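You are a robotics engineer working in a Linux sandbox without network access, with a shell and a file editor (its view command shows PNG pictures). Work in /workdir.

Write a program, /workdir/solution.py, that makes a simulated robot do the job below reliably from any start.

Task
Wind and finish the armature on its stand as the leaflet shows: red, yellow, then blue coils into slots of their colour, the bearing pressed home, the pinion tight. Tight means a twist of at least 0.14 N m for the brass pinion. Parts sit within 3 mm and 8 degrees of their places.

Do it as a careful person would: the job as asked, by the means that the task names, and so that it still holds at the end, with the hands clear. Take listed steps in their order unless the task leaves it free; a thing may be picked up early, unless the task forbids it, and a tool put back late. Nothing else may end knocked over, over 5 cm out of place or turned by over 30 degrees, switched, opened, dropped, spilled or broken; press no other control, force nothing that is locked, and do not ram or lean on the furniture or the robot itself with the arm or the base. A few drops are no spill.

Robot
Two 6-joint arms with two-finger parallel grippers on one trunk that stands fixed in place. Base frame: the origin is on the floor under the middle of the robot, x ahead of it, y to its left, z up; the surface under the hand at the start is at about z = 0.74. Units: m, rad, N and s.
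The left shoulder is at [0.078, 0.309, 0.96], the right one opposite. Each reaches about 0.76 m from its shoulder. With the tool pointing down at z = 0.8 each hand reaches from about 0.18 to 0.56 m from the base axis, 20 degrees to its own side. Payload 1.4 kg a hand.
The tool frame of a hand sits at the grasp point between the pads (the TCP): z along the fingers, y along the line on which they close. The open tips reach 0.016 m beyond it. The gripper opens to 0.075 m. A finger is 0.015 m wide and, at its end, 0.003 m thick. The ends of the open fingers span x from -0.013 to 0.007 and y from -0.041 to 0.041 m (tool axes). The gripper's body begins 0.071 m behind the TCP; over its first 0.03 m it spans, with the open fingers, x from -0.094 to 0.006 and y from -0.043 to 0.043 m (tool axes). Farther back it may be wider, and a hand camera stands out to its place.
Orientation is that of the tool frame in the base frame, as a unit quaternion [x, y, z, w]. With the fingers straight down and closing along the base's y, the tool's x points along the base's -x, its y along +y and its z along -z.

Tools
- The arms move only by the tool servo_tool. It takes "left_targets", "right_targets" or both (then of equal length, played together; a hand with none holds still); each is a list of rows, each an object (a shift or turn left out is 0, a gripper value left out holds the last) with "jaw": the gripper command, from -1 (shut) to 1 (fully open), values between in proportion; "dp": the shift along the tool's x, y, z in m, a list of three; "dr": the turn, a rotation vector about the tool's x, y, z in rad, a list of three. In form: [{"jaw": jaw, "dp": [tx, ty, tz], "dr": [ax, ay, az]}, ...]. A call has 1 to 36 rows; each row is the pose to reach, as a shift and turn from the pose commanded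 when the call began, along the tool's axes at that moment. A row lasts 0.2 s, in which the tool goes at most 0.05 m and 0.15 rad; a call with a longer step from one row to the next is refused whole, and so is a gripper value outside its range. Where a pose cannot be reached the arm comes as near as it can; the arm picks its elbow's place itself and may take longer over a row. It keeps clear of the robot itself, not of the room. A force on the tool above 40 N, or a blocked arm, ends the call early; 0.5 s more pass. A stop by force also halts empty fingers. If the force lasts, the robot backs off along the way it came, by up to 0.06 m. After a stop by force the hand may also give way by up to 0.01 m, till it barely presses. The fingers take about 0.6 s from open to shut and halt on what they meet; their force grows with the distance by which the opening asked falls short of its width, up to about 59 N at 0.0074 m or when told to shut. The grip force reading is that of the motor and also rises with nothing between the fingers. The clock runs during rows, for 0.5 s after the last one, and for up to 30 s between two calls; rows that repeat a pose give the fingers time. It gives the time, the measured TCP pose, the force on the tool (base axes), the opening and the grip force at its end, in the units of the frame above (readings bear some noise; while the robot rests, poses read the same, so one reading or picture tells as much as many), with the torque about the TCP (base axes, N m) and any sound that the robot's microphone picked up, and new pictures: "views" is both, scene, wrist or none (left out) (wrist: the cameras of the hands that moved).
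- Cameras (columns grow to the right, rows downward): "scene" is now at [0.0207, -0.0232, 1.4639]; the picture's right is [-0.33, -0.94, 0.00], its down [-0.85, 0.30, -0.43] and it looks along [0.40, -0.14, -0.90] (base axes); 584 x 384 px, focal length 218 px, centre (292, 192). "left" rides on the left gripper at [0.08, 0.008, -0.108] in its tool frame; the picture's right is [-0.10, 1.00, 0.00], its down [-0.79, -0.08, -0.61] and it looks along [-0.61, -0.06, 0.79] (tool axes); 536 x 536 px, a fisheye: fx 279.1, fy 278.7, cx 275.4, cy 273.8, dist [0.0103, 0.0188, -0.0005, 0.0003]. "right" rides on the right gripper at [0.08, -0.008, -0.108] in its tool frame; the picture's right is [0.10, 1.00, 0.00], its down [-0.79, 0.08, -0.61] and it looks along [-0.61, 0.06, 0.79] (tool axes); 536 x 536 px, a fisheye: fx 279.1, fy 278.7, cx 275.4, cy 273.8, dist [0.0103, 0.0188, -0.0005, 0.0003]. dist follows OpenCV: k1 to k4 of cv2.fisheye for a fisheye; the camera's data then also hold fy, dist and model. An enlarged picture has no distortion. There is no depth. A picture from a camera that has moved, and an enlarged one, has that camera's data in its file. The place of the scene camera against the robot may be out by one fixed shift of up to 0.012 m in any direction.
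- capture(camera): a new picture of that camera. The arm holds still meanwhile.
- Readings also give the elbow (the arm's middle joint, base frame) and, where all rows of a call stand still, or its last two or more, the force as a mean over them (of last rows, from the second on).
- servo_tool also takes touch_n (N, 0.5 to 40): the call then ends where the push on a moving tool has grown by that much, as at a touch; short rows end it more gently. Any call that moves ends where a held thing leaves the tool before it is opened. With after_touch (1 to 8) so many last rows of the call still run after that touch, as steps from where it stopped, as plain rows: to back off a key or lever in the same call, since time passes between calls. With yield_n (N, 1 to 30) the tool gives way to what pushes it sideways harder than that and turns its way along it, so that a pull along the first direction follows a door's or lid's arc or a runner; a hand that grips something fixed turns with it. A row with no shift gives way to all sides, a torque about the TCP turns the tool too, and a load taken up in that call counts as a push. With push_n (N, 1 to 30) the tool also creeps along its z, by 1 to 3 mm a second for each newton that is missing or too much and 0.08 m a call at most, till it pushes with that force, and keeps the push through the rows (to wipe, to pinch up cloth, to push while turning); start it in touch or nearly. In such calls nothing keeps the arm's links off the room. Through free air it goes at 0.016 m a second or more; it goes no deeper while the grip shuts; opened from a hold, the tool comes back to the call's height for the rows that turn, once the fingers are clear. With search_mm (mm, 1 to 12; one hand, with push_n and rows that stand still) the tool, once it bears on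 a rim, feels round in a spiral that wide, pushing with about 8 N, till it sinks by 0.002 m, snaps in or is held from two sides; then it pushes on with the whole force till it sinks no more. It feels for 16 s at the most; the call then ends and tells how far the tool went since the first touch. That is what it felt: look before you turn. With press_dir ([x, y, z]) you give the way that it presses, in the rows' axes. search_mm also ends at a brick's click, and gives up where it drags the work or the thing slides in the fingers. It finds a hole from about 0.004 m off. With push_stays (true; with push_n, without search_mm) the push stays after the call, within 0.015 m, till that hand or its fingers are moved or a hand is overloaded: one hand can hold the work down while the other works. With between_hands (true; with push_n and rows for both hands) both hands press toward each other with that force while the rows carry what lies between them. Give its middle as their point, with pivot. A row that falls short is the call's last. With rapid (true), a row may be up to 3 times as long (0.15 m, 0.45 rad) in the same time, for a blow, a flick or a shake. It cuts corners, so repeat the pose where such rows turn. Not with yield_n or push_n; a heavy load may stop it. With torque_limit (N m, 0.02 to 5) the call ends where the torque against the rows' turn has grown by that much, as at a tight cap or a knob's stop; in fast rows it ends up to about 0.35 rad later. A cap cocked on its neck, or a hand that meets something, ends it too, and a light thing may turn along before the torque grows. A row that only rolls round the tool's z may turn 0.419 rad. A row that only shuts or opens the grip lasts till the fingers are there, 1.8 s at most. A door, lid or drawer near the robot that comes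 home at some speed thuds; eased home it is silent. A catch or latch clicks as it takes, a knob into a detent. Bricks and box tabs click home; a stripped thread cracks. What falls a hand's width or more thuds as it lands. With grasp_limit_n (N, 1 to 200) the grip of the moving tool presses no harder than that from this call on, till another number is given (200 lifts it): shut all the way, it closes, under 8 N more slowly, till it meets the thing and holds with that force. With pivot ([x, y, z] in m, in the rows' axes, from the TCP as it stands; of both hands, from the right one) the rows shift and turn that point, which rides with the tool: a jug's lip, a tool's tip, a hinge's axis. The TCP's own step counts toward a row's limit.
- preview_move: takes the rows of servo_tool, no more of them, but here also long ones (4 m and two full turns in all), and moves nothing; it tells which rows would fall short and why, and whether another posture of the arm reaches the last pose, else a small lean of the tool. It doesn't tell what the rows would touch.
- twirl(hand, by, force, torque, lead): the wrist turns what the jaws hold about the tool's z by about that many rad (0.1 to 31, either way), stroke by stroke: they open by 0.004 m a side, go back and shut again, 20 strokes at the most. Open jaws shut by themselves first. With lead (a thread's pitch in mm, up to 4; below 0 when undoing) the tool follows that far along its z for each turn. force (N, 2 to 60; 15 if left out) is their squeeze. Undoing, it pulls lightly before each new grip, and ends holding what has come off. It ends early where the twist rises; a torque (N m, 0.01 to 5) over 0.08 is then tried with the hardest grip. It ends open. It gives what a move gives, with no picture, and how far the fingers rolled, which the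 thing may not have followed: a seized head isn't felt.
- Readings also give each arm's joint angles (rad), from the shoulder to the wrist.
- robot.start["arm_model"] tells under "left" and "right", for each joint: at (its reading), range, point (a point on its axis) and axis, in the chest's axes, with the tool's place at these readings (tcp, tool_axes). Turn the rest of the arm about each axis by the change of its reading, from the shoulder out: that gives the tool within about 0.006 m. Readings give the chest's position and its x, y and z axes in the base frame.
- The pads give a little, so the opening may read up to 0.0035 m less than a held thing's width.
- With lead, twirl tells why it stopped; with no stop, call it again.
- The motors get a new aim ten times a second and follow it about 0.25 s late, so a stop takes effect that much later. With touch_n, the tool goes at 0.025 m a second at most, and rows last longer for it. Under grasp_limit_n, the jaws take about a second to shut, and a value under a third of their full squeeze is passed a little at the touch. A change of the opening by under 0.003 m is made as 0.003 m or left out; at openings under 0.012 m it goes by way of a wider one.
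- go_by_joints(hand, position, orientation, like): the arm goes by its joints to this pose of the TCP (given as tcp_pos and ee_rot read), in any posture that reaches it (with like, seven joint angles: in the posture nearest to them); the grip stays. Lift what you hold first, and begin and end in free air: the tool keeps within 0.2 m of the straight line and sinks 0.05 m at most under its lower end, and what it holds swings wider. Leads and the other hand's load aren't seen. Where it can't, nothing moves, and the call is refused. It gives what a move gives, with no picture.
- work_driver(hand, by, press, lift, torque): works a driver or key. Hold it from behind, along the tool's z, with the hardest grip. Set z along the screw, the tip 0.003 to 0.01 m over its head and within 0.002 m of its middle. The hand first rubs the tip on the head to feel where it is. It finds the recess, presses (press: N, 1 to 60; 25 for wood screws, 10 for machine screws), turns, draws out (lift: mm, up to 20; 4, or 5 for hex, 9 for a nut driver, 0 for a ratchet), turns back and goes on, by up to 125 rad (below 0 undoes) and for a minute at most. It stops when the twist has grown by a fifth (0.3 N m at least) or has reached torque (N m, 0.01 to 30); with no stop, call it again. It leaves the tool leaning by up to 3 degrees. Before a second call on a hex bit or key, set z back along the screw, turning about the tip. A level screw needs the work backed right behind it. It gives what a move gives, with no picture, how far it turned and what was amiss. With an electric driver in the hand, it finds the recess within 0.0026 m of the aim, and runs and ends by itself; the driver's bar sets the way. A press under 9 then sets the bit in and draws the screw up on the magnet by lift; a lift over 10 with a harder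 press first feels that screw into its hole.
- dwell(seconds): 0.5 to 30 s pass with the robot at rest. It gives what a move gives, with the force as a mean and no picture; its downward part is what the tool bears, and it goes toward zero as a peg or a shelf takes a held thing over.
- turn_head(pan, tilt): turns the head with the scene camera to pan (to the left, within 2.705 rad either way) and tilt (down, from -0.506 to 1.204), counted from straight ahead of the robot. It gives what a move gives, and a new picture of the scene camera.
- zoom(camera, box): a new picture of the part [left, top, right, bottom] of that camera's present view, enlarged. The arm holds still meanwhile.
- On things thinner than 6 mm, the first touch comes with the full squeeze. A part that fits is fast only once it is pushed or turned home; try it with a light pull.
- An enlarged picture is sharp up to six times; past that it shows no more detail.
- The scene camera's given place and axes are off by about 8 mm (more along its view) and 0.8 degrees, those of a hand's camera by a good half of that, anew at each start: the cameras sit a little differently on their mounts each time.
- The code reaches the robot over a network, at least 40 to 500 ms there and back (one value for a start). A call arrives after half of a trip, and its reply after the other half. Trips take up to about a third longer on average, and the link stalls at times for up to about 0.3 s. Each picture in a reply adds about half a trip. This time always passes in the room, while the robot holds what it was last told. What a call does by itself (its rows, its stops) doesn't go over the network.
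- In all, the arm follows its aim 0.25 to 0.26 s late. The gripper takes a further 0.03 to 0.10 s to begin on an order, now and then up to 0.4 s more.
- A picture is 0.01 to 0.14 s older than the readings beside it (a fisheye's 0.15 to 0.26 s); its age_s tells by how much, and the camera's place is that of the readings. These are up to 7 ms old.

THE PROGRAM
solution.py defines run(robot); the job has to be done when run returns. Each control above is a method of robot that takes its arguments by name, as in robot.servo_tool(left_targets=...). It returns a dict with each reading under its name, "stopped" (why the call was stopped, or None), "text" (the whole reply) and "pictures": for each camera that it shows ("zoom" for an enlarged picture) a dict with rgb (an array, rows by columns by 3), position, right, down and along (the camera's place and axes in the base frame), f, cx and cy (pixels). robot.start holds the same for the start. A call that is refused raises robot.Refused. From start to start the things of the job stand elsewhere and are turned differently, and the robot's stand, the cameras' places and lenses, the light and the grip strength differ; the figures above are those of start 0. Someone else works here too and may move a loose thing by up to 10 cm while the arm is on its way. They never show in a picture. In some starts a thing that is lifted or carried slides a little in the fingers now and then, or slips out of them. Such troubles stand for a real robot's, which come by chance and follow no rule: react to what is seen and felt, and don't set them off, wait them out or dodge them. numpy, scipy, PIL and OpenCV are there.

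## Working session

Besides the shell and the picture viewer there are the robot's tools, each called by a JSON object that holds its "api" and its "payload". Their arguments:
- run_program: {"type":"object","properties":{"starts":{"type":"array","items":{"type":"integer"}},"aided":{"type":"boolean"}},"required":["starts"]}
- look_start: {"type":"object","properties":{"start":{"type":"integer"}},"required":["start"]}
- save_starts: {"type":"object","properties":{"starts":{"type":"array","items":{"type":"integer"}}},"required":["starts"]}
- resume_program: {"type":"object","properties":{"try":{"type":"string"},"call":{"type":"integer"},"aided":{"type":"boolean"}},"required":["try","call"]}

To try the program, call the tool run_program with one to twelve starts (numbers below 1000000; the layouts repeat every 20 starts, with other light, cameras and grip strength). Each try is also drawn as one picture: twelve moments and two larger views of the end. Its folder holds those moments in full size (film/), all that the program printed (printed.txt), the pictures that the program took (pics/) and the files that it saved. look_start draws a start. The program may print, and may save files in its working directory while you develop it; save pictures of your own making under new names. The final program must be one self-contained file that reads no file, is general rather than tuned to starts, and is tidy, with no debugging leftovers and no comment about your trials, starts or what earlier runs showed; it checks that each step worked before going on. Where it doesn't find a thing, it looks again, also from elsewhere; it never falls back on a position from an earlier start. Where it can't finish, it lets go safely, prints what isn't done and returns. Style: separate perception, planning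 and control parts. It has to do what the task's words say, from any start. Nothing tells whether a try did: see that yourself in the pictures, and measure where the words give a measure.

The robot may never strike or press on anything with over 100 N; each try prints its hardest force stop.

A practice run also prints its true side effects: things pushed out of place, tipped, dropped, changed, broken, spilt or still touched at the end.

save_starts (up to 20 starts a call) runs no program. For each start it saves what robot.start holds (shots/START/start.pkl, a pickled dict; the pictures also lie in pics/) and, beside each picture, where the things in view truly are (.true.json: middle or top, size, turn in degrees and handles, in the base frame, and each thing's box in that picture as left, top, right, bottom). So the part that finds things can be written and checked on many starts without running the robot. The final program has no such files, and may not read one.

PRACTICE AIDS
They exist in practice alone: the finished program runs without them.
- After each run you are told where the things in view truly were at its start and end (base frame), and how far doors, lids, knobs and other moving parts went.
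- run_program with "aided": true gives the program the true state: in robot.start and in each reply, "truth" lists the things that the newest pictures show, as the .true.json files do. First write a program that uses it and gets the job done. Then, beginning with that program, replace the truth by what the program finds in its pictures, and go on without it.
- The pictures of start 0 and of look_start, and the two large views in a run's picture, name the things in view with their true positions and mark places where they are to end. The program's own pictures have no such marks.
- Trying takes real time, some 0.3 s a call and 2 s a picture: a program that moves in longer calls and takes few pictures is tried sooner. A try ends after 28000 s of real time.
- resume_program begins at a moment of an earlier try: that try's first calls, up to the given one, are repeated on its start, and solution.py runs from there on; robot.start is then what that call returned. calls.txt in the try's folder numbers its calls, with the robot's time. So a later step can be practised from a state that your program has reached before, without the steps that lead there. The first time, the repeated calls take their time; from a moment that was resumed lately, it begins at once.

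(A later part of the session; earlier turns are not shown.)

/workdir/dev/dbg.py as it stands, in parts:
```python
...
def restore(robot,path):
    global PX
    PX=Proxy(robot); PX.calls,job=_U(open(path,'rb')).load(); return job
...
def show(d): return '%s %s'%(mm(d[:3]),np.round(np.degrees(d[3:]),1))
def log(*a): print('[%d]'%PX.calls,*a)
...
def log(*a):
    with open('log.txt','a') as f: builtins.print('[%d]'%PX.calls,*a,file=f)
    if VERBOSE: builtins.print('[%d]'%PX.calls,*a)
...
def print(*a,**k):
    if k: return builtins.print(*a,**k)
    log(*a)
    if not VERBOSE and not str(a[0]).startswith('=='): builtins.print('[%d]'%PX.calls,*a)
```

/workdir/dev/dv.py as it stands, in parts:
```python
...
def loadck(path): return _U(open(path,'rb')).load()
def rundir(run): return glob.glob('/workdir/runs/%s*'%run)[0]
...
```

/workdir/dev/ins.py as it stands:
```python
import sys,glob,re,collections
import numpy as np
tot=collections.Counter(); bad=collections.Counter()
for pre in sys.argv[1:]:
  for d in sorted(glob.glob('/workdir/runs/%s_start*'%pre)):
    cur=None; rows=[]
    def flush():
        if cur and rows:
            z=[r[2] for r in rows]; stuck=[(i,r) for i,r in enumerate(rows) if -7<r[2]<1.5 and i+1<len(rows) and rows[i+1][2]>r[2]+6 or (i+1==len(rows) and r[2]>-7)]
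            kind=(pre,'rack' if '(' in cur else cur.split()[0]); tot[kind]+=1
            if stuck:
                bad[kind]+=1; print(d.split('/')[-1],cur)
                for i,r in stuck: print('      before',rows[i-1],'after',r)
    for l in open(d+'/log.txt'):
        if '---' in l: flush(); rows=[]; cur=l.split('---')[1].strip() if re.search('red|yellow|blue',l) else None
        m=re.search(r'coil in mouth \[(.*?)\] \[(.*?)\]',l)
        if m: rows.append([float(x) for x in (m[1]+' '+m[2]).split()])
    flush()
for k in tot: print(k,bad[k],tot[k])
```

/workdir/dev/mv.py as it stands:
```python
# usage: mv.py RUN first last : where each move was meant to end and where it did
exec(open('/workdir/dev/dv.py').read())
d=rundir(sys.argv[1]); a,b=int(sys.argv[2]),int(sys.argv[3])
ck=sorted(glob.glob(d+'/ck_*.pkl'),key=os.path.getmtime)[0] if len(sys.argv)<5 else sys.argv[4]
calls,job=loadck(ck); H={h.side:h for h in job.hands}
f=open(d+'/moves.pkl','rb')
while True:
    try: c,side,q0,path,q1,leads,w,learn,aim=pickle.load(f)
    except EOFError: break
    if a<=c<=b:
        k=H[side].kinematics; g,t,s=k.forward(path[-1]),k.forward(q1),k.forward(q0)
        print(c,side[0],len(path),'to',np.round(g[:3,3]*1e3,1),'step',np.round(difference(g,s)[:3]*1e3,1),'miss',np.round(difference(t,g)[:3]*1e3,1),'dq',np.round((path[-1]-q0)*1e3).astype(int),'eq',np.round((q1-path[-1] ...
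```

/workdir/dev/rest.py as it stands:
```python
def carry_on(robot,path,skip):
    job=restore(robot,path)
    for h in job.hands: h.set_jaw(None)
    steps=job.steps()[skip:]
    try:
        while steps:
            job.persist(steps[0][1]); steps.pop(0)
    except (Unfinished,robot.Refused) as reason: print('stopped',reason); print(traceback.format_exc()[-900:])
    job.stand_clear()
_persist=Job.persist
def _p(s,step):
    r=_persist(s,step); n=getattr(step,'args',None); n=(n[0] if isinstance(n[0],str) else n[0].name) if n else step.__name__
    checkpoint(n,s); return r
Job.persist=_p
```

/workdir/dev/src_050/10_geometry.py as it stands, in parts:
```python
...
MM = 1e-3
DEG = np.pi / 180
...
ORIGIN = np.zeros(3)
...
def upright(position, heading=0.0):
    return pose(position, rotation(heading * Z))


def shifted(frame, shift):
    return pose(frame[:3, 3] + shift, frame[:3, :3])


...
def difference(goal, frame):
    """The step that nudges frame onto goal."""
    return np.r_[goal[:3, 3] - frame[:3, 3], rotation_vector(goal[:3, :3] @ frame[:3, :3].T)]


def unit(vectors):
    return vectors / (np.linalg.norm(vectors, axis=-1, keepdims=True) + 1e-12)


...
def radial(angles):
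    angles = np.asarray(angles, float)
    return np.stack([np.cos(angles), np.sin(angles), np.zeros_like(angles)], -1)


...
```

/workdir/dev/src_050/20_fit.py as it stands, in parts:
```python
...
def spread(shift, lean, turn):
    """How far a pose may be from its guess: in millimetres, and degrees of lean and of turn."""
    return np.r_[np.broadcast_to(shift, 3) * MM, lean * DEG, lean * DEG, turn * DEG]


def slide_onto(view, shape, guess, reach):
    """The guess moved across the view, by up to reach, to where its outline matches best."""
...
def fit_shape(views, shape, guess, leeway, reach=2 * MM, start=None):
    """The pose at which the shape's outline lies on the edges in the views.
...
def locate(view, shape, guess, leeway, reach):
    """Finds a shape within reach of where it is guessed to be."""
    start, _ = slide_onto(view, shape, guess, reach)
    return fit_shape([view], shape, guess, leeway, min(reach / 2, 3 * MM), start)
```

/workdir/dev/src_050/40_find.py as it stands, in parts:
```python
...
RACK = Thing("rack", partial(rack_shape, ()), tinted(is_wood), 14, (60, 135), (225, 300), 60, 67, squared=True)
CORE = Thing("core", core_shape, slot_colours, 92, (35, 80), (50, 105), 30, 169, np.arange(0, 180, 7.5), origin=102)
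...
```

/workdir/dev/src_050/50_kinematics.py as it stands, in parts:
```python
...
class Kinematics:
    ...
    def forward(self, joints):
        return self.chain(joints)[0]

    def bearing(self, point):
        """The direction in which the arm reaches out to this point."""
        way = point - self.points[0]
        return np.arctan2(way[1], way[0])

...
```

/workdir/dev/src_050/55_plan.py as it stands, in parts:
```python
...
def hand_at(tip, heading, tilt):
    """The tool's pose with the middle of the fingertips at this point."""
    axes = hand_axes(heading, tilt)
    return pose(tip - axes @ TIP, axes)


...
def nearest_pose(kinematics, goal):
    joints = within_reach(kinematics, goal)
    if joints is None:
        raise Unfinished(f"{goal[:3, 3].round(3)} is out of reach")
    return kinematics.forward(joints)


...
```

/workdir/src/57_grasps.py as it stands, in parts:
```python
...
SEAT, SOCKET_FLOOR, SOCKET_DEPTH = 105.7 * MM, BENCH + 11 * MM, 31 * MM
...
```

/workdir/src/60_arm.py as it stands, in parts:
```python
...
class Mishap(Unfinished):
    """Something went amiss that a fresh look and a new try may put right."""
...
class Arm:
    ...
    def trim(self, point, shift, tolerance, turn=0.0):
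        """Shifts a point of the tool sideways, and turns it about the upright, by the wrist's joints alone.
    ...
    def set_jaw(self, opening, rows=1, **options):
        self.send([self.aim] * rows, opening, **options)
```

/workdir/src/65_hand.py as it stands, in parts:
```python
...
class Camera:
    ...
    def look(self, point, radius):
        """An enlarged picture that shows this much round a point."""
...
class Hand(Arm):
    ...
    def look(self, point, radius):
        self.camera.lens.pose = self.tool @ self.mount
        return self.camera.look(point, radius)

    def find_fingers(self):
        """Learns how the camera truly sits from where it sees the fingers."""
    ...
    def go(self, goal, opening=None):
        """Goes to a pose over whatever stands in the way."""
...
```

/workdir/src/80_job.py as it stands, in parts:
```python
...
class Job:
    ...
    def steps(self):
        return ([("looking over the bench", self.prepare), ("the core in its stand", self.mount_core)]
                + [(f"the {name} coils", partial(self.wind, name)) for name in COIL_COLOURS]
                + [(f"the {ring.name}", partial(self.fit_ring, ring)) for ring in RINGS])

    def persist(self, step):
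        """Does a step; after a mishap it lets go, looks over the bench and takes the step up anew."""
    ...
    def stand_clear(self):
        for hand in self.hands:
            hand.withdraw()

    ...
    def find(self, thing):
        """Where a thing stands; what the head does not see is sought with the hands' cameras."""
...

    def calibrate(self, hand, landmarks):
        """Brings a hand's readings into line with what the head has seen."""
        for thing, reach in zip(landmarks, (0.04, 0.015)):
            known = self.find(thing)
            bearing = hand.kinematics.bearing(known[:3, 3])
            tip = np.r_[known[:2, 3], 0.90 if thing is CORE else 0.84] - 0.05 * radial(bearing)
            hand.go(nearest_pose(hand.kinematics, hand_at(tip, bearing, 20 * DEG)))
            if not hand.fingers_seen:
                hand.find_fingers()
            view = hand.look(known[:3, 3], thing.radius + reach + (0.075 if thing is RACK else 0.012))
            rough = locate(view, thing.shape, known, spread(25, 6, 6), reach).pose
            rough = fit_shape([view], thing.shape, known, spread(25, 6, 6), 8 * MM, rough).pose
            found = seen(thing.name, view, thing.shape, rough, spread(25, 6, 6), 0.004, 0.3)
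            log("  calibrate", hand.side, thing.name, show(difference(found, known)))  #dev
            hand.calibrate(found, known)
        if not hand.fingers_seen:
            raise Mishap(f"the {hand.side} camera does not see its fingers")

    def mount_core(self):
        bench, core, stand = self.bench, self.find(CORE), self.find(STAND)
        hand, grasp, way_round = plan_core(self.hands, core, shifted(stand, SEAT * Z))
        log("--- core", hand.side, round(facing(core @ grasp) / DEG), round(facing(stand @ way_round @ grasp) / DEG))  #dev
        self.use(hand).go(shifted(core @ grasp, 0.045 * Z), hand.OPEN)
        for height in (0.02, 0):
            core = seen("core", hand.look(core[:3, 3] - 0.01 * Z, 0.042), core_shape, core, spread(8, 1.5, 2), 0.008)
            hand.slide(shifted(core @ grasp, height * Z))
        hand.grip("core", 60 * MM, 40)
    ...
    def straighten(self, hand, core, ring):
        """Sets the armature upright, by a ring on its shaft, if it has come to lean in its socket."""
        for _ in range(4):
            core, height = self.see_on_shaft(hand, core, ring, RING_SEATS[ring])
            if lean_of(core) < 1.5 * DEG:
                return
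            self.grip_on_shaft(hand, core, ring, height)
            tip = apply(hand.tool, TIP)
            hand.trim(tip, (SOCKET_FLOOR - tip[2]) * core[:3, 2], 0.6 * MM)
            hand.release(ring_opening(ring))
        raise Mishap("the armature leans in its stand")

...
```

```bash
cd /workdir && cp -r src dev/src_054 && python3 - <<'E'
import re
p='src/20_fit.py'; s=open(p).read()
s=s.replace('''    return fit_shape([view], shape, guess, leeway, min(reach / 2, 3 * MM), start)
''','''    return fit_shape([view], shape, guess, leeway, min(reach / 2, 3 * MM), start)


def locate_landmark(view, shape, guess, reach):
    """Finds a shape with a camera whose own place is in doubt, also in depth and in turn."""
    sight, leeway = unit(guess[:3, 3] - view.eye), spread(25, 6, 6)
    starts = [slide_onto(view, shape, shifted(guess, depth * sight) @ upright(ORIGIN, turn * DEG), reach)
              for depth in np.linspace(-0.03, 0.03, 7) for turn in (-4, 0, 4)]
    rough = [fit_shape([view], shape, guess, leeway, 6 * MM, start).pose for start, _ in sorted(starts, key=lambda match: -match[1])[:4]]
    return max((fit_shape([view], shape, guess, leeway, 2 * MM, start) for start in rough), key=lambda fit: fit.share)
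''')
open(p,'w').write(s)
p='src/80_job.py'; s=open(p).read()
old=s[s.index('    def calibrate(self, hand, landmarks):'):s.index('    def mount_core(self):')]
new='''    def calibrate(self, hand, landmarks):
        """Brings a hand's readings into line with what the head has seen; a poor sight is taken anew from aside."""
        for thing, reach in zip(landmarks, (0.04, 0.015)):
            known = self.find(thing)
            for turn in (0, 25, -25):
                heading = hand.kinematics.bearing(known[:3, 3]) + turn * DEG
                tip = np.r_[known[:2, 3], 0.90 if thing is CORE else 0.84] - 0.05 * radial(heading)
                hand.go(nearest_pose(hand.kinematics, hand_at(tip, heading, 20 * DEG)))
                if not hand.fingers_seen:
                    hand.find_fingers()
                view = hand.look(known[:3, 3], thing.radius + reach + (0.075 if thing is RACK else 0.012))
                fit = locate_landmark(view, thing.shape, known, reach)
                log("  calibrate", hand.side, thing.name, "%.2f" % fit.share, show(difference(fit.pose, known)))  #dev
                if fit.share > 0.55 and hand.fingers_seen:
                    hand.calibrate(fit.pose, known)
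                    break
            else:
                raise Mishap(f"the {hand.side} camera does not see both its fingers and the {thing.name}")

'''
s=s.replace(old,new)
open(p,'w').write(s)
E
grep -n "calibrate" runs/05*/log.txt | head -3; grep -c . runs/054_start40/log.txt; sed -n 1,400p runs/054_start40/log.txt | awk -F'[][]' '$2>=225 && $2<=365' | cut -c1-170
```

```text
runs/051_start40/log.txt:9:[20]   calibrate left stand [14.3  1.2  3.8] [ 4.1 -1.8 -2. ]
runs/051_start40/log.txt:10:[22]   calibrate left rack [ 4.9  2.6 -5.8] [ 0.1  0.2 -0.4]
runs/051_start40/log.txt:11:[26]   calibrate right stand [ 3.  -4.7  3. ] [ 1.2  0.7 -3.3]
242
[226]   at coil [ 1.1 -1.4  1.2] [-0.2  0.1 -0.2] dq [  3.6  -0.9 -18.2   9.9   2.5   4.2] F [-2.3 -0.6 -0.7] w 64.6
[230]   in hand 0.92 [ 0.5 -1.2  1.2] [ 0.3  0.4 -0.8]
[230]   coil in mouth [-0.6 -0.  32.2] [-1.8 -0.1 -1.3]
[232]   in hand 0.95 [ 0. -0.  0.] [-0.  -0.   0.2]
[232]   coil in mouth [ 0.  -1.4 20.2] [-0.   0.1  0.4]
[234]   in hand 0.66 [-0.2  0.2 -0. ] [-0.  0.  1.]
[234]   coil in mouth [ 1.  -1.4  3.4] [-0.4 -0.2  1. ]
[240]   in hand 0.68 [-0.2  0.2  0. ] [0.1 0.1 1. ]
[240]   coil in mouth [-0.8 -0.3  4.6] [-0.3  0.7  1.1]
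[242]   in hand 0.77 [-0.2  0.9  0.1] [ 1.4  0.4 -1.5]
[242]   coil in mouth [ 0.   1.5 -1. ] [ 3.   2.  -1.6]
[244]   in hand 0.86 [ 0.2 -0.4 -0. ] [-0.5 -0.2  0. ]
[244]   coil in mouth [ 0.3  1.6 14.7] [ 3.8  1.9 -1.6]
[246]   in hand 0.70 [ 0.  -0.1 -0.1] [-0.2 -0.1  0.1]
[246]   coil in mouth [ 0.6 -0.8  5.8] [ 0.3 -0.  -0.1]
[248]   in hand 0.56 [-0.3  0.1  0. ] [-0.1  0.   0.9]
[248]   coil in mouth [  0.4  -0.4 -16.2] [-0.  -0.3  0.8]
[250]   coil seated 0.35 [ 1.8 -0.7 -4.1] [ 1.3  0.8 -2.8]
[251] == checkpoint blue call 251
[251] --- band right 20 -8 27
[255]   ring at [ 581.5 -370.1  741.5] 0.6
[257]   ring at [ 581.2 -369.6  741.2] 0.5
[258]   at ring [-0.6  0.  -0.1] [-0.  0.  0.] dq [  2.6 -11.8  -1.9  -2.    6.6   5.8] F [ 1.5 -0.6 -1.2] w 74.5
[261]   in hand 0.71 [ 0.2 -0.2  0.1] [-0.3 -0.4 -1.1]
[264]   in hand 0.81 [ 0.1  0.  -0.1] [-0.1  0.  -0.9]
[267]   in hand 0.80 [-0.1 -0.   0.1] [-0.   0.1 -0.4]
[267]   on core [-0.8 -0.4 32.2] tip 2.1 gap 5.2 miss [ 1.4  1.1 -0. ] lean [ 2.65 -2.02]
[271]   in hand 0.80 [-0. -0.  0.] [-0.   0.  -0.5]
[271]   on core [ 0.3  0.2 33. ] tip 2.4 gap 6.0 miss [0.4 0.5 0. ] lean [ 2.75 -1.95]
[274]   in hand 0.80 [ 0.  0. -0.] [0.  0.  0.2]
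[274]   dipped [-0.9 -0.8 23.6] gap -3.4 lean [ 2.82 -1.91]
[278]   on shaft 0.73 [-0.  -1.   1.5] core [ 3.1 -1.6  0.5] [ 1.9  2.9 -0.1]
[279] == checkpoint band call 279
[279] --- collar right 20 65 27
[281] trying again: the collar is not seen where it should be
[287]   found collar [ 554.4 -169.   740. ] 0.97 0.98
[288]   found fan [ 359.9 -247.6  740. ] 0.93 1.00
[289]   found bearing [ 401.4 -431.1  740. ] 0.83 0.80
[290]   found pinion [ 389.7 -344.1  740. ] 0.84 0.97
[290] --- collar right 20 14 27
[292]   ring at [ 557.2 -168.5  739.7] 0.4
[294]   ring at [ 557.3 -168.3  739.8] 0.4
[295]   at ring [1.5 0.  1.2] [-0.1 -0.2  0.1] dq [  2.1  -6.1 -13.5   5.3   6.    4.2] F [-1.3 -1.  -0.5] w 38.8
[298]   in hand 0.53 [0.2 0.  0.2] [ 0.2 -0.8 -0.3]
[301]   in hand 0.52 [-0.  0.  0.] [ 0.1  0.1 -0.4]
[304]   in hand 0.55 [ 0.1  0.1 -0.1] [ 0.  -0.1 -0.3]
[304]   on core [-2.   0.9 72. ] tip 2.1 gap 5.4 miss [ 2.3 -0.5 -0.1] lean [ 2.55 -2.12]
[310]   in hand 0.58 [-0. -0.  0.] [-0.  -0.  -0.4]
[310]   on core [-0.8  0.4 72.8] tip 2.7 gap 6.2 miss [ 1.1  0.1 -0. ] lean [ 2.65 -2.05]
[315]   in hand 0.56 [-0.1 -0.1  0.1] [-0.   0.1 -0.6]
[315]   on core [ 0.8  0.8 73.6] tip 3.0 gap 7.0 miss [-0.5 -0.3  0. ] lean [ 2.64 -1.99]
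[318]   in hand 0.61 [-0.  0. -0.] [ 0.   0.1 -0.7]
[318]   dipped [ 0.2  0.1 63. ] gap -3.6 lean [ 2.69 -1.98]
[321]   in hand 0.56 [-0.1 -0.1  0.1] [-0.2  0.1 -0.2]
[321]   on core [-2.  -0.6 49.7] tip 0.5 gap 2.7 miss [ 2.2  0.8 -0.1] lean [ 2.79 -1.96]
[328]   in hand 0.53 [-0.  0.  0.] [ 0.1 -0.  -0.2]
[328]   on core [ 0.3  0.  50.9] tip 0.4 gap 3.9 miss [0.  0.4 0. ] lean [ 2.88 -1.97]
[331]   in hand 0.58 [-0.1 -0.   0.1] [-0.1  0.2 -0.4]
[331]   dipped [-0.2 -0.5 44.9] gap -2.1 lean [ 2.83 -1.96]
[335]   on shaft 0.55 [ 0.2 -0.2 28.5] core [ 3.3 -2.2  0.2] [ 1.9  2.8 -0.2]
[337]   on shaft 0.54 [ 0.2 -0.2 28.5] core [ 3.3 -2.2  0.2] [ 1.9  2.8 -0.2]
[342]   on shaft 0.41 [ 0.2  0.3 28.4] core [ 3.1 -1.8  0.3] [ 1.8  2.8 -0.1]
[349]   on shaft 0.40 [ 0.2  0.3 28.4] core [ 3.1 -1.8  0. ] [ 1.9  2.8 -0.2]
[354]   on shaft 0.40 [ 0.2  0.3 28.4] core [ 3.1 -1.6  0.1] [ 1.9  2.8 -0.2]
[360] trying again: the armature leans in its stand
```

```bash
cd /workdir && ls runs/054_start40/ && cat runs/054_start40/printed.txt | tail -20; grep -A12 -E "^\[(338|339|340|341)\]" runs/054_start40/replies.txt | grep -E "^\[|right_tcp_pos|right_force|right_width|right_joint|stopped" | cut -c1-200; python3 dev/mv.py 054_start40 336 348 | cut -c1-220; cat dev/lean.py
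```

```text
calls.txt
ck_band.pkl
ck_blue.pkl
ck_mount_core.pkl
ck_prepare.pkl
ck_red.pkl
ck_yellow.pkl
film
film.png
fits
log.txt
moves.pkl
pics
printed.txt
replies.txt
solution.py
views
[281] trying again: the collar is not seen where it should be
[360] trying again: the armature leans in its stand
[398] trying again: the armature leans in its stand
[430] trying again: the armature leans in its stand
[462] trying again: the armature leans in its stand
[495] trying again: the armature leans in its stand
[506] stopped, since it went amiss too often; not done: the collar, the fan, the bearing, the pinion
[338] servo_tool {'right_targets': 6}
right_tcp_pos: [0.4561, -0.1046, 0.8953]
right_force: [-2.0, -0.2, -1.1]
[339] servo_tool {'right_targets': 3, 'grasp_limit_n': 15}
right_tcp_pos: [0.4563, -0.1048, 0.8956]
[340] servo_tool {'right_targets': 3}
right_tcp_pos: [0.4563, -0.1045, 0.8957]
[341] zoom {'camera': 'right', 'box': [166, 130, 370, 334]}
[342] zoom {'camera': 'right', 'box': [222, 197, 313, 288]}
[343] servo_tool {'right_targets': 4}
338 r 3 to [451.4 -99.4 892.8] step [  0.6  -0.1 -12.3] miss [-0.5  0.5  0.9] dq [ -1  10  33 -44   0  -1] eq [ 1 -4  3 -2  0  1] q3 1.44
343 r 1 to [451.2 -99.1 892.8] step [ 0.1 -0.4 -1.4] miss [0.1 0.6 1.4] dq [-1  1  5 -5  0 -1] eq [ 1 -1 -3  3  0  1] q3 1.44
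344 r 1 to [451.  -98.6 892.8] step [-0.2 -0.1 -1.4] miss [0.3 0.2 1.5] dq [0 3 0 0 0 0] eq [ 0 -3 -1  0  0  0] q3 1.44
345 r 1 to [451.1 -98.4 892.8] step [-0.2 -0.1 -1.5] miss [ 0.1 -0.   0.2] dq [0 3 0 0 0 0] eq [0 0 0 0 0 2] q3 1.44
exec(open('/workdir/dev/dv.py').read())
import re
for pre in sys.argv[1:]:
  for d in sorted(glob.glob('/workdir/runs/%s*'%pre)):
    run=d.split('/')[-1]; marks=[(int(m[1]),m[2]) for l in open(d+'/log.txt') if (m:=re.match(r'\[(\d+)\] --- (.*)',l))]
    ck=[int(m[1]) for l in open(d+'/log.txt') if (m:=re.match(r'\[(\d+)\] == checkpoint mount',l))]
    if not ck: continue
    last=0; out=[]
    for p in sorted(glob.glob(d+'/fits/*_core.pkl')+glob.glob(d+'/fits/*_armature.pkl')):
        c=int(os.path.basename(p)[:3])
        if c<ck[0]-1: continue
        f=loadck(p)[-1]; l=lean_of(f)/DEG; state=l>2.0 if not last else l>1.2
        if state!=last: out.append('%s@%d(%s)'%('LEAN %.1f %s'%(l,np.round(f[:2,2]/DEG,1)) if state else 'ok',c,[m[1] for m in marks if m[0]<c][-1])); last=state
    if out: print(run,*out,sep='\n     ')
```

```bash
cd /workdir && python3 - <<'E'
p='src/80_job.py'; s=open(p).read()
s=s.replace("hand.trim(tip, (SOCKET_FLOOR - tip[2]) * core[:3, 2], 0.6 * MM)","hand.trim(tip, (SOCKET_FLOOR - tip[2]) * core[:3, 2] * (1, 1, 0), 0.6 * MM)")
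open(p,'w').write(s)
E
cat > dev/e37.py <<'E'
def run(robot):
    global VERBOSE
    VERBOSE=False
    job=restore(robot,'/workdir/runs/054_start40/ck_band.pkl')
    for h in job.hands: h.set_jaw(None)
    job.persist(job.steps()[6][1]); job.stand_clear()
E
./build.sh dev/rest.py dev/e37.py; python3 dev/lean.py 051 054
```

```text
051_start41
     LEAN 3.0 [2.4 1.8]@130(yellow 2 0 right 44 -16.5)
051_start52
     LEAN 2.9 [-2.2  1.9]@253(collar right 20 16 26)
     ok@458(collar right 20 16 26)
054_start40
     LEAN 3.0 [ 2.6 -1.4]@242(blue 2 0 left 40 -23.9)
054_start52
     LEAN 2.5 [-1.4  2. ]@255(collar right 20 16 25)
     ok@317(collar right 20 16 25)
054_start54
     LEAN 2.4 [-1.4  1.9]@90(red 1 0 left 40 -31.8)
     ok@92(red 1 0 left 40 -31.8)
     LEAN 2.6 [2.4 1. ]@98(red 1 0 left 40 -31.8)
054_start55
     LEAN 7.1 [ 7.  -0.6]@75(core right 30 10)
     ok@88(red 0 1 left 36 -12.9)
     LEAN 5.0 [ 4.4 -2.4]@143(red 1 0 right 28 -10.9)
     ok@298(band right 20 -7 28)
     LEAN 2.7 [ 1.3 -2.4]@301(band right 20 -7 28)
     ok@407(collar right 20 22 28)
054_start56
     LEAN 3.1 [-2.   2.3]@68(red 0 1 left 40 -39.5)
     ok@70(red 0 1 left 40 -39.5)
```

{"api": "resume_program", "payload": {"try": "054_start40", "call": 279}}

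```text
start 40: the program ran to its end; ended at 770 s after 106 calls; force stops 0; side effects: none; picture: runs/055_start40/film.png
truly, at the start (base frame, m): unwound core middle [0.53, -0.26, 0.828], turned -70.0 degrees; red sleeved coil middle [0.495, 0.038, 0.768], turned 0.0 degrees; red sleeved coil middle [0.495, 0.08, 0.768], turned 0.0 degrees; yellow sleeved coil middle [0.495, 0.122, 0.772], turned 0.0 degrees; yellow sleeved coil middle [0.495, 0.164, 0.772], turned 0.0 degrees; blue sleeved coil middle [0.495, 0.206, 0.776], turned 0.0 degrees; blue sleeved coil middle [0.495, 0.248, 0.776], turned 0.0 degrees; binding band middle [0.587, -0.377, 0.746], turned -82.0 degrees; shaft collar middle [0.541, -0.127, 0.744], turned -74.0 degrees; cooling fan middle [0.365, -0.255, 0.745], turned -73.0 degrees; ball bearing middle [0.405, -0.44, 0.744], turned -118.0 degrees; brass pinion middle [0.394, -0.352, 0.749], turned -117.0 degrees
truly, at the end (base frame, m): unwound core middle [0.455, -0.1, 0.832], turned -90.0 degrees; red sleeved coil middle [0.447, -0.1, 0.834], turned 89.0 degrees; red sleeved coil middle [0.463, -0.099, 0.834], turned -90.0 degrees; yellow sleeved coil middle [0.459, -0.092, 0.838], turned -30.0 degrees; yellow sleeved coil middle [0.451, -0.107, 0.838], turned 150.0 degrees; blue sleeved coil middle [0.451, -0.093, 0.842], turned 30.0 degrees; blue sleeved coil middle [0.459, -0.107, 0.842], turned -150.0 degrees; binding band middle [0.456, -0.1, 0.852], turned -47.0 degrees; shaft collar middle [0.455, -0.1, 0.879], turned -63.0 degrees; cooling fan middle [0.365, -0.255, 0.745], turned -73.0 degrees; ball bearing middle [0.405, -0.44, 0.744], turned -118.0 degrees; brass pinion middle [0.394, -0.352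, 0.749], turned -117.0 degrees
[283] trying again: the collar is not seen where it should be
```

```bash
cd /workdir && tail -12 runs/055_start40/log.txt | cut -c1-170; python3 dev/mv.py 055_start40 336 352 | cut -c1-220
```

```text
[331]   on core [ 0.3  0.6 48.2] tip 0.2 gap 1.2 miss [-0.2 -0.5 -0. ] lean [ 2.84 -1.88]
[336]   in hand 0.54 [ 0.1  0.  -0. ] [ 0.1 -0.1 -0. ]
[336]   on core [-0.2  0.3 48.5] tip 0.2 gap 1.5 miss [ 0.3 -0.2 -0. ] lean [ 2.91 -1.9 ]
[339]   in hand 0.51 [-0.2 -0.1  0.1] [-0.1  0.2 -0.1]
[339]   dipped [-0.5 -0.  42.7] gap -4.3 lean [ 2.71 -2.01]
[343]   on shaft 0.43 [ 0.4  0.  28.4] core [ 2.9 -1.7  0.3] [ 1.9  2.7 -0.2]
[345]   on shaft 0.10 [ 2.2  2.4 37.6] core [ 2.9 -1.7  0.3] [ 2.   2.7 -0.1]
[347]   on shaft 0.11 [ 1.4 -1.3 57.9] core [ 2.9 -1.8  0.2] [ 1.9  2.8 -0.1]
[349]   on shaft 0.39 [ 0.4  0.1 28.4] core [ 2.9 -1.8  0.2] [ 1.9  2.7 -0.2]
[365]   on shaft 0.33 [-0.1  1.6 27.4] core [-0.6  1.4 -0.1] [ 0.7  1.6 -0.1]
[380]   on shaft 0.60 [-0.2  0.  28.5] core [-0.4  1.1  0.3] [0.1 0.4 0. ]
[381] == checkpoint collar call 381
337 r 2 to [ 450.7 -100.   906.1] step [-0.5 -0.2 -4.9] miss [ 0.1 -0.3 -0.7] dq [ 0 12  0  0  0  0] eq [-1  2  0  0  0  0] q3 1.35
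340 r 4 to [ 450.5 -100.2  898.6] step [-0.2  0.1 -6.8] miss [0.2 0.5 2.3] dq [  0 -21  63 -67   1   3] eq [ 0 -2 -6  6 -1  0] q3 1.40
350 r 2 to [451.1 -99.  892.7] step [ 0.6  0.4 -8.1] miss [-2.8 -1.3 -4.3] dq [  0   8  20 -28   0   0] eq [ 0  8  3  7 -1  0] q3 1.43
351 r 2 to [ 448.9 -100.   892.7] step [0.6 0.3 4.3] miss [0.5 0.4 5. ] dq [  0 -10   0   0   0   0] eq [  1 -12   0   0   1   0] q3 1.43
352 r 2 to [ 448.8 -100.   892.7] step [-0.7 -0.3 -5. ] miss [0.4 0.2 3.6] dq [ 0 12  0  0  0  0] eq [ 0 -8  0  0 -1  0] q3 1.43
```

```bash
cd /workdir && awk -F'[][]' '$2>=70 && $2<=115' runs/054_start54/log.txt | cut -c1-150; python3 dev/mv.py 054_start54 80 112 | cut -c1-200; python3 dev/ins.py 054 | tail -30
```

```text
[73]   in hand 0.84 [-0. -0. -0.] [-0.   0.1 -0.1]
[73]   coil in mouth [0.1 0.3 5.5] [-0.2  0.2 -0. ]
[75]   in hand 0.69 [-0.4 -0.  -0. ] [-0.1  0.8 -0.2]
[75]   coil in mouth [  0.1  -1.  -15. ] [-0.9 -0.2 -0.2]
[77]   coil seated 0.61 [-0.  -0.1 -0.1] [-1.   0.1  0.4]
[78] --- red 1 0 left 40 -31.8
[85]   at coil [-0.2  0.3 -0.7] [-0.2  0.2  0.1] dq [ 0.2 -1.6 -2.9 -2.1  1.   9.7] F [-1.5  0.   0.3] w 64.0
[90]   in hand 0.97 [-0.4 -0.1 -0.6] [-0.1  0.8 -0.1]
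[90]   coil in mouth [14.7 14.2 26. ] [ 2.6 -1.6 -0.2]
[92]   in hand 0.96 [ 0.1 -0.   0. ] [-0.  -0.4  0.2]
[92]   coil in mouth [-10.2  -6.8  33. ] [-1.2  1.6  0.1]
[94]   in hand 0.94 [-0.1  0.1  0. ] [ 0.1  0.2 -0. ]
[94]   coil in mouth [-11.1  -8.5  29.6] [-4.1  3.5  0.1]
[96]   in hand 0.95 [-0. -0.  0.] [ 0. -0. -0.]
[96]   coil in mouth [-9.9 -8.  29.2] [-3.7  2.   0.3]
[98]   in hand 0.94 [ 0.1  0.  -0. ] [0.1 0.1 0.1]
[98]   coil in mouth [-9.5 -8.5 29.2] [-4.3  1.6  0.6]
[100]   in hand 0.95 [-0.5  0.5  0.3] [ 1.   0.7 -0.4]
[100]   coil in mouth [-8.8 -8.  28.9] [-3.2  0.8 -0.1]
[102]   in hand 0.94 [ 0. -0.  0.] [-0.  -0.1  0.1]
[102]   coil in mouth [-10.3  -7.7  29.4] [-2.5  3.2  0. ]
[104]   in hand 0.95 [ 0.  -0.1  0.1] [-0.1 -0.3  0.6]
[104]   coil in mouth [-10.   -7.9  29.4] [-3.1  3.1  0.7]
[106]   in hand 0.95 [-0.2  0.  -0.1] [ 0.1  0.6 -0.4]
[106]   coil in mouth [-9.4 -7.8 29.1] [-2.4  2.5 -0.1]
[107] trying again: the left hand does not come to rest where it should
[111]    [111] STOPPED stopped in row 10 (left hand): the held thing left the tool; the commanded pose is now the measured one
81 l 35 to [500.3  83.  819.2] step [ 284.1 -414.9 -178.9] miss [ 1.  -0.4 -0.1] dq [ 1171   887  -458  -523  -645 -1088] eq [ 0  0  0 -6  1  3] q3 1.31
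83 l 5 to [500.9  83.5 794.5] step [ -0.4   0.8 -24.6] miss [ 0.8 -1.   0.2] dq [-14  46  31 -70 -40 -10] eq [ 2  2 -4  0  0 -4] q3 1.34
85 l 3 to [501.1  82.9 781.9] step [ -0.7   0.4 -12.7] miss [ 0.2 -0.3  0.7] dq [ -6  24  16 -38 -19  -2] eq [ 2 -2 -1  1  5 -2] q3 1.36
87 l 6 to [501.2  82.4 812.7] step [-0.  0. 30.] miss [-1.1  0.9 -2.3] dq [  0 -52 -31  84   0   0] eq [-2  6 -2  5 -2  2] q3 1.32
89 l 45 to [448.3 -99.8 919.9] step [ -51.8 -183.1  109.6] miss [-5.2  3.9  5.7] dq [ 594   61 -546  250 1236 1937] eq [  1 -39  47  -5  -6   4] q3 0.82
91 l 4 to [ 456.3 -110.2  920.1] step [ 13.3 -14.4  -5.5] miss [-0.6 -0.4 -0.8] dq [  3  55 -59 -48  19  -2] eq [  0   8 -15  13  -6   0] q3 0.75
93 l 8 to [ 449.8 -101.7  892.4] step [ -6.    8.9 -27. ] miss [ 8.6 -8.6 22.5] dq [ -1 -29 149 -87   0  -3] eq [  1 -24 -16 -35  12   0] q3 0.88
95 l 6 to [ 452.1 -101.3  891.9] step [ -6.3   8.9 -22.9] miss [ 7.7 -6.3 22.6] dq [ -7  57 -51  86 -21   0] eq [  0 -34   0 -38  11   0] q3 0.83
97 l 5 to [453.3 -99.3 891.8] step [ -6.5   8.3 -22.7] miss [ 8.6 -6.3 22.3] dq [-10  23  17  27 -33   0] eq [  4 -23 -16 -28  30   0] q3 0.83
99 l 6 to [455.  -97.7 891.6] step [ -6.9   8.  -22.5] miss [ 8.3 -6.8 21.8] dq [-13  22  16  29 -47  -3] eq [  5 -22 -18 -28  30  -3] q3 0.83
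101 l 5 to [456.  -96.8 891.1] step [ -7.3   7.7 -22.3] miss [ 7.1 -8.1 23.1] dq [ -9  -3  71 -17 -34  10] eq [  1 -29 -13 -29   3   1] q3 0.89
103 l 5 to [455.8 -97.2 891.4] step [ -7.3   7.6 -22.8] miss [ 7.4 -6.9 22.5] dq [ 1 30 11 29  1 -3] eq [ -1 -29 -11 -28   4   3] q3 0.89
105 l 5 to [456.  -96.8 891.1] step [ -7.2   7.4 -22.8] miss [ 7.8 -6.3 22.3] dq [ -2  31   7  31 -15 -13] eq [  0 -31  -4 -33  13   3] q3 0.89
107 l 5 to [456.2 -96.  890.8] step [ -7.6   7.1 -22.6] miss [ 7.3 -7.4 22.5] dq [ 1 19 32 10 -5  2] eq [  1 -26 -16 -25   7   1] q3 0.91
110 l 42 to [501.4  82.5 822.7] step [ 37.8 186.  -90.8] miss [-15.8   3.9 -20.3] dq [ -576   -23   383   -32 -1230 -1941] eq [ -7  25  41  -1 -27  -2] q3 1.33
111 l 6 to [501.4  82.5 782.7] step [ 15.8  -3.9 -19.7] miss [-19.3 -12.3  -1.7] dq [   7   43    3 -112   27    2] eq [ 14   5  18  23 -70  11] q3 1.36
054_start40 blue 2 0 left 40 -23.9
      before [-0.8, -0.3, 4.6, -0.3, 0.7, 1.1] after [0.0, 1.5, -1.0, 3.0, 2.0, -1.6]
054_start54 red 1 0 left 40 -31.8
      before [-10.0, -7.9, 29.4, -3.1, 3.1, 0.7] after [-9.4, -7.8, 29.1, -2.4, 2.5, -0.1]
054_start55 red 0 1 left 36 -12.9
      before [0.6, 0.1, 1.2, -0.1, -0.2, 0.1] after [2.1, 2.7, 0.5, 0.5, -0.5, 0.0]
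054_start58 red 0 1 left 36 -19.7
      before [0.6, 0.3, -0.1, 0.5, -0.4, 0.2] after [1.8, 1.2, -2.7, 1.0, -0.6, 0.0]
('054', 'red') 3 24
('054', 'yellow') 0 22
('054', 'rack') 0 15
('054', 'blue') 1 22
```

```bash
cd /workdir && grep -E "^\[(66|68|70|90|92|94)\]" runs/054_start54/fits/log.txt | cut -c1-200; cat dev/fits.py; python3 dev/fits.py 054_start54 90,92,94 3 400
```

```text
[90] core share 0.06 off [ 1.4 -0.4  7.6] [-1.2  0.6  0.1] doubt [2.  0.9 1.4] [0.7 1.3 1.7]
[90] core share 0.86 off [  6.2 -11.7  16. ] [-1.9 -1.4  0.2] doubt [0.2 0.1 0.1] [0.1 0.2 0.1]
[90] coil share 0.97 off [-0.1 -0.1 -0. ] [-0.1  0.8 -0.1] doubt [0.1 0.  0.1] [0.1 0.2 0.2]
[92] core share 0.04 off [-4.5 -1.6 -2.3] [ 0.6 -0.1  0. ] doubt [0.9 0.6 0.6] [0.9 1.5 1.5]
[92] core share 0.83 off [ -7.5   9.6 -14.1] [ 1.7  1.2 -0. ] doubt [0.2 0.1 0.2] [0.2 0.2 0.2]
[92] coil share 0.96 off [ 0.1 -0.   0. ] [-0.  -0.4  0.2] doubt [0.1 0.  0.1] [0.1 0.2 0.3]
[94] core share 0.85 off [ 1.6  0.8 -0.6] [0.6 1.1 0.1] doubt [0.2 0.1 0.1] [0.1 0.2 0.1]
[94] coil share 0.94 off [-0.1  0.1  0. ] [ 0.1  0.2 -0. ] doubt [0.1 0.  0.1] [0.1 0.3 0.3]
# usage: fits.py run [first last] [cols] [size] -> view/a.png
import sys,glob,cv2,numpy as np,os
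run=glob.glob('/workdir/runs/%s*'%sys.argv[1])[0]
fs=sorted(glob.glob(run+'/fits/*.jpg'))
if len(sys.argv)>2:
    sel=sys.argv[2]
    if '-' in sel: a,b=map(int,sel.split('-')); fs=[f for f in fs if a<=int(os.path.basename(f)[:3])<=b]
    else: s=set(map(int,sel.split(','))); fs=[f for f in fs if int(os.path.basename(f)[:3]) in s]
cols=int(sys.argv[3]) if len(sys.argv)>3 else 3; size=int(sys.argv[4]) if len(sys.argv)>4 else 480
ims=[]
for f in fs:
    i=cv2.imread(f); i=cv2.resize(i,None,fx=size/max(i.shape[:2]),fy=size/max(i.shape[:2]),interpolation=cv2.INTER_AREA)
    cv2.putText(i,os.path.basename(f)[:-4],(3,14),0,0.45,(0,255,255),1,cv2.LINE_AA); ims.append(i)
h=max(i.shape[0] for i in ims); w=max(i.shape[1] for i in ims); cols=min(cols,len(ims)); rows=(len(ims)+cols-1)//cols
M=np.zeros((h*rows,w*cols,3),np.uint8)
for k,i in enumerate(ims): M[k//cols*h:k//cols*h+i.shape[0],k%cols*w:k%cols*w+i.shape[1]]=i
cv2.imwrite('/workdir/view/a.png',M); print(len(ims),M.shape)
6 (800, 1200, 3)
```

View /workdir/view/a.png

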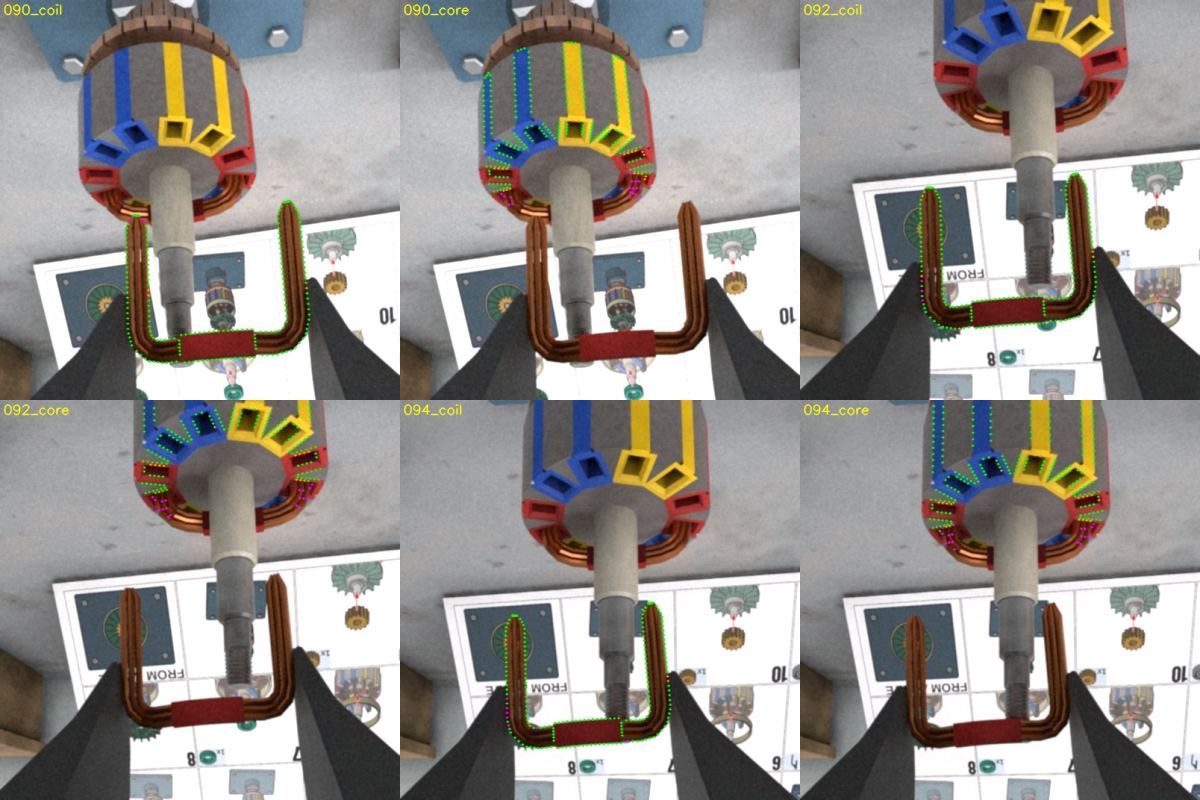

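```bash
cd /workdir && awk '/^\[89\]/,/^\[93\]/' runs/054_start54/replies.txt | grep -v "^right_\|chest\|head pan" | cut -c1-330
```

```text
[89] servo_tool {'left_targets': 12}
clock: 166.0
left_tcp_pos: [0.443, -0.0841, 0.9209]
left_ee_rot: [0.049, 0.945, 0.041, 0.321]
left_force: [-6.8, 11.4, -3.3]
left_torque: [-0.02, 0.07, -0.06]
left_width: 0.0504
left_finger_force: 15.7
left_joint angles: [0.899, 0.899, 0.0, 0.824, 1.007, 2.101, 0.681]
left_elbow: [0.2009, 0.123, 1.1241]
left joints allow a turn about the tool's z of: [2.793, -1.396]
[90] zoom {'camera': 'left', 'box': [167, 110, 355, 297]}
2.42 times; it has an f, cx and cy of its own
[91] servo_tool {'left_targets': 7}
clock: 168.7
left_tcp_pos: [0.4555, -0.099, 0.9137]
left_ee_rot: [0.044, 0.939, 0.029, 0.34]
left_force: [0.1, -0.6, 0.1]
left_torque: [0.02, 0.02, -0.04]
left_width: 0.0504
left_finger_force: 16.3
left_joint angles: [0.901, 0.962, 0.0, 0.75, 0.972, 2.115, 0.679]
left_elbow: [0.2071, 0.114, 1.1109]
left joints allow a turn about the tool's z of: [2.793, -1.396]
[92] zoom {'camera': 'left', 'box': [166, 118, 364, 316]}
2.32 times; it has an f, cx and cy of its own
[93] servo_tool {'left_targets': 11}
```

```bash
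cd /workdir && awk '/^\[87\]/,/^\[89\]/' runs/054_start54/replies.txt | grep -v "^right_\|chest\|head pan\|torque\|allow\|elbow\|finger" | cut -c1-330; cat > dev/t.py <<'E'
exec(open('/workdir/dev/dv.py').read())
job=loadck(rundir('054_start54')+'/ck_mount_core.pkl')[1]
f=open(rundir('054_start54')+'/moves.pkl','rb')
while True:
    try: m=pickle.load(f)
    except EOFError: break
    if m[0]==89:
        k=job.left.as_read
        for i,q in enumerate(m[3]):
            if i>24: print(i,k.forward(q)[:3,3],q)
        print(m[4],m[8])
E
python3 dev/t.py; grep -E "^ *(88|89|90|91) " runs/054_start54/calls.txt | cut -c1-150; cat runs/054_start54/pics/*090*.json 2>/dev/null | head -c 900; ls runs/054_start54/pics | head -20
```

```text
[87] servo_tool {'left_targets': 9}
clock: 154.2
left_tcp_pos: [0.4995, 0.0838, 0.8063]
left_ee_rot: [0.682, 0.642, -0.264, 0.232]
left_force: [-2.9, 0.8, -0.3]
left_width: 0.0504
left_joint angles: [0.304, 0.876, 0.0, 1.323, 0.763, 0.871, -1.26]
[88] servo_tool {'left_targets': 36}
clock: 162.9
left_tcp_pos: [0.4533, -0.0785, 0.981]
left_ee_rot: [0.087, 0.944, 0.022, 0.318]
left_force: [-2.7, 5.5, -1.4]
left_width: 0.0504
left_joint angles: [0.866, 0.986, 0.0, 0.415, 1.272, 2.039, 0.567]
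[89] servo_tool {'left_targets': 12}
25 [0.471 0.004 0.969] [ 0.637  0.935  0.496  1.369  1.567 -0.175]
26 [ 0.468 -0.007  0.97 ] [ 0.673  0.945  0.479  1.359  1.641 -0.061]
27 [ 0.465 -0.018  0.971] [0.707 0.955 0.462 1.35  1.712 0.049]
28 [ 0.463 -0.029  0.972] [0.738 0.964 0.447 1.341 1.778 0.153]
29 [ 0.46  -0.04   0.973] [0.767 0.972 0.433 1.333 1.839 0.248]
30 [ 0.458 -0.049  0.975] [0.794 0.98  0.42  1.325 1.893 0.333]
31 [ 0.456 -0.058  0.976] [0.817 0.986 0.409 1.319 1.941 0.407]
32 [ 0.454 -0.065  0.978] [0.836 0.992 0.399 1.313 1.982 0.471]
33 [ 0.453 -0.071  0.98 ] [0.853 0.997 0.391 1.309 2.016 0.524]
34 [ 0.452 -0.076  0.981] [0.866 1.    0.385 1.305 2.044 0.568]
35 [ 0.451 -0.08   0.982] [0.877 1.004 0.38  1.302 2.066 0.603]
36 [ 0.45  -0.083  0.983] [0.885 1.006 0.375 1.3   2.084 0.631]
37 [ 0.449 -0.086  0.984] [0.893 1.008 0.372 1.298 2.1   0.654]
38 [ 0.448 -0.089  0.985] [0.899 1.01  0.369 1.296 2.113 0.675]
39 [ 0.449 -0.089  0.98 ] [0.899 1.005 0.397 1.276 2.113 0.676]
40 [ 0.45  -0.09   0.969] [0.899 0.993 0.465 1.229 2.112 0.676]
41 [ 0.45  -0.091  0.951] [0.898 0.974 0.573 1.154 2.11  0.676]
42 [ 0.45  -0.09   0.932] [0.898 0.955 0.68  1.08  2.109 0.677]
43 [ 0.449 -0.089  0.92 ] [0.898 0.943 0.748 1.032 2.108 0.677]
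44 [ 0.448 -0.088  0.915] [0.897 0.938 0.777 1.013 2.108 0.677]
[0.898 0.899 0.824 1.007 2.101 0.681] [0.899 0.935 0.774 1.012 2.112 0.685]
88 162.9 s servo_tool
89 166.0 s servo_tool
90 166.3 s zoom
91 168.7 s servo_tool
000_left.json
000_left.png
000_right.json
000_right.png
000_scene.json
000_scene.png
004_scene.json
004_scene.png
005_zoom.json
005_zoom.png
006_zoom.json
006_zoom.png
007_zoom.json
007_zoom.png
008_zoom.json
008_zoom.png
009_zoom.json
009_zoom.png
010_zoom.json
010_zoom.png
```

```bash
cd /workdir && ls runs/054_start54/pics | wc -l; ls runs/054_start54/pics | tail -5; cat runs/054_start54/pics/008_zoom.json | tr -d ' \n' | head -c 700; echo; cat > dev/t.py <<'E'
exec(open('/workdir/dev/dv.py').read())
rows=[]
for d in sorted(glob.glob('/workdir/runs/05[14]_*')):
    f=open(d+'/moves.pkl','rb'); out=[]
    while True:
        try: m=pickle.load(f)
        except EOFError: break
        c,side,q0,path,q,leads,w,learn,aim=m
        e=(aim-q)
        if learn==0.3:
            rows.append(np.r_[len(path),e,q[2]])
            if abs(e[2])>0.03 or abs(e[1])>0.06: out.append('%d%s n%d e2 %d e3 %d q3 %.2f'%(c,side[0],len(path),e[1]*1e3,e[2]*1e3,q[2]))
    print(d[-11:],out)
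print(len(rows))
E
python3 dev/t.py
```

```text
140
150_zoom.png
151_zoom.json
151_zoom.png
154_zoom.json
154_zoom.png
{"position":[0.0486,-0.0192,1.492],"right":[-0.1984,-0.9801,0.0],"down":[-0.7015,0.142,-0.6984],"along":[0.6845,-0.1386,-0.7157],"f":1787.4,"cx":0.0,"cy":31.1,"age_s":0.051}
051_start40 []
051_start41 []
051_start44 []
051_start45 []
051_start46 []
051_start47 []
051_start48 []
051_start49 []
051_start50 []
051_start51 []
051_start52 []
051_start53 []
054_start40 ['76l n44 e2 -7 e3 -36 q3 0.99']
054_start41 []
054_start52 []
054_start54 ['89l n45 e2 36 e3 -50 q3 0.82']
054_start55 ['36r n11 e2 -45 e3 -32 q3 1.54']
054_start56 ['67l n41 e2 29 e3 -41 q3 0.82']
054_start57 []
054_start58 ['36r n11 e2 -42 e3 -35 q3 1.36']
054_start59 []
054_start60 ['78l n42 e2 31 e3 -36 q3 0.82']
054_start61 ['36r n11 e2 -41 e3 -32 q3 1.41']
054_start62 []
948
```

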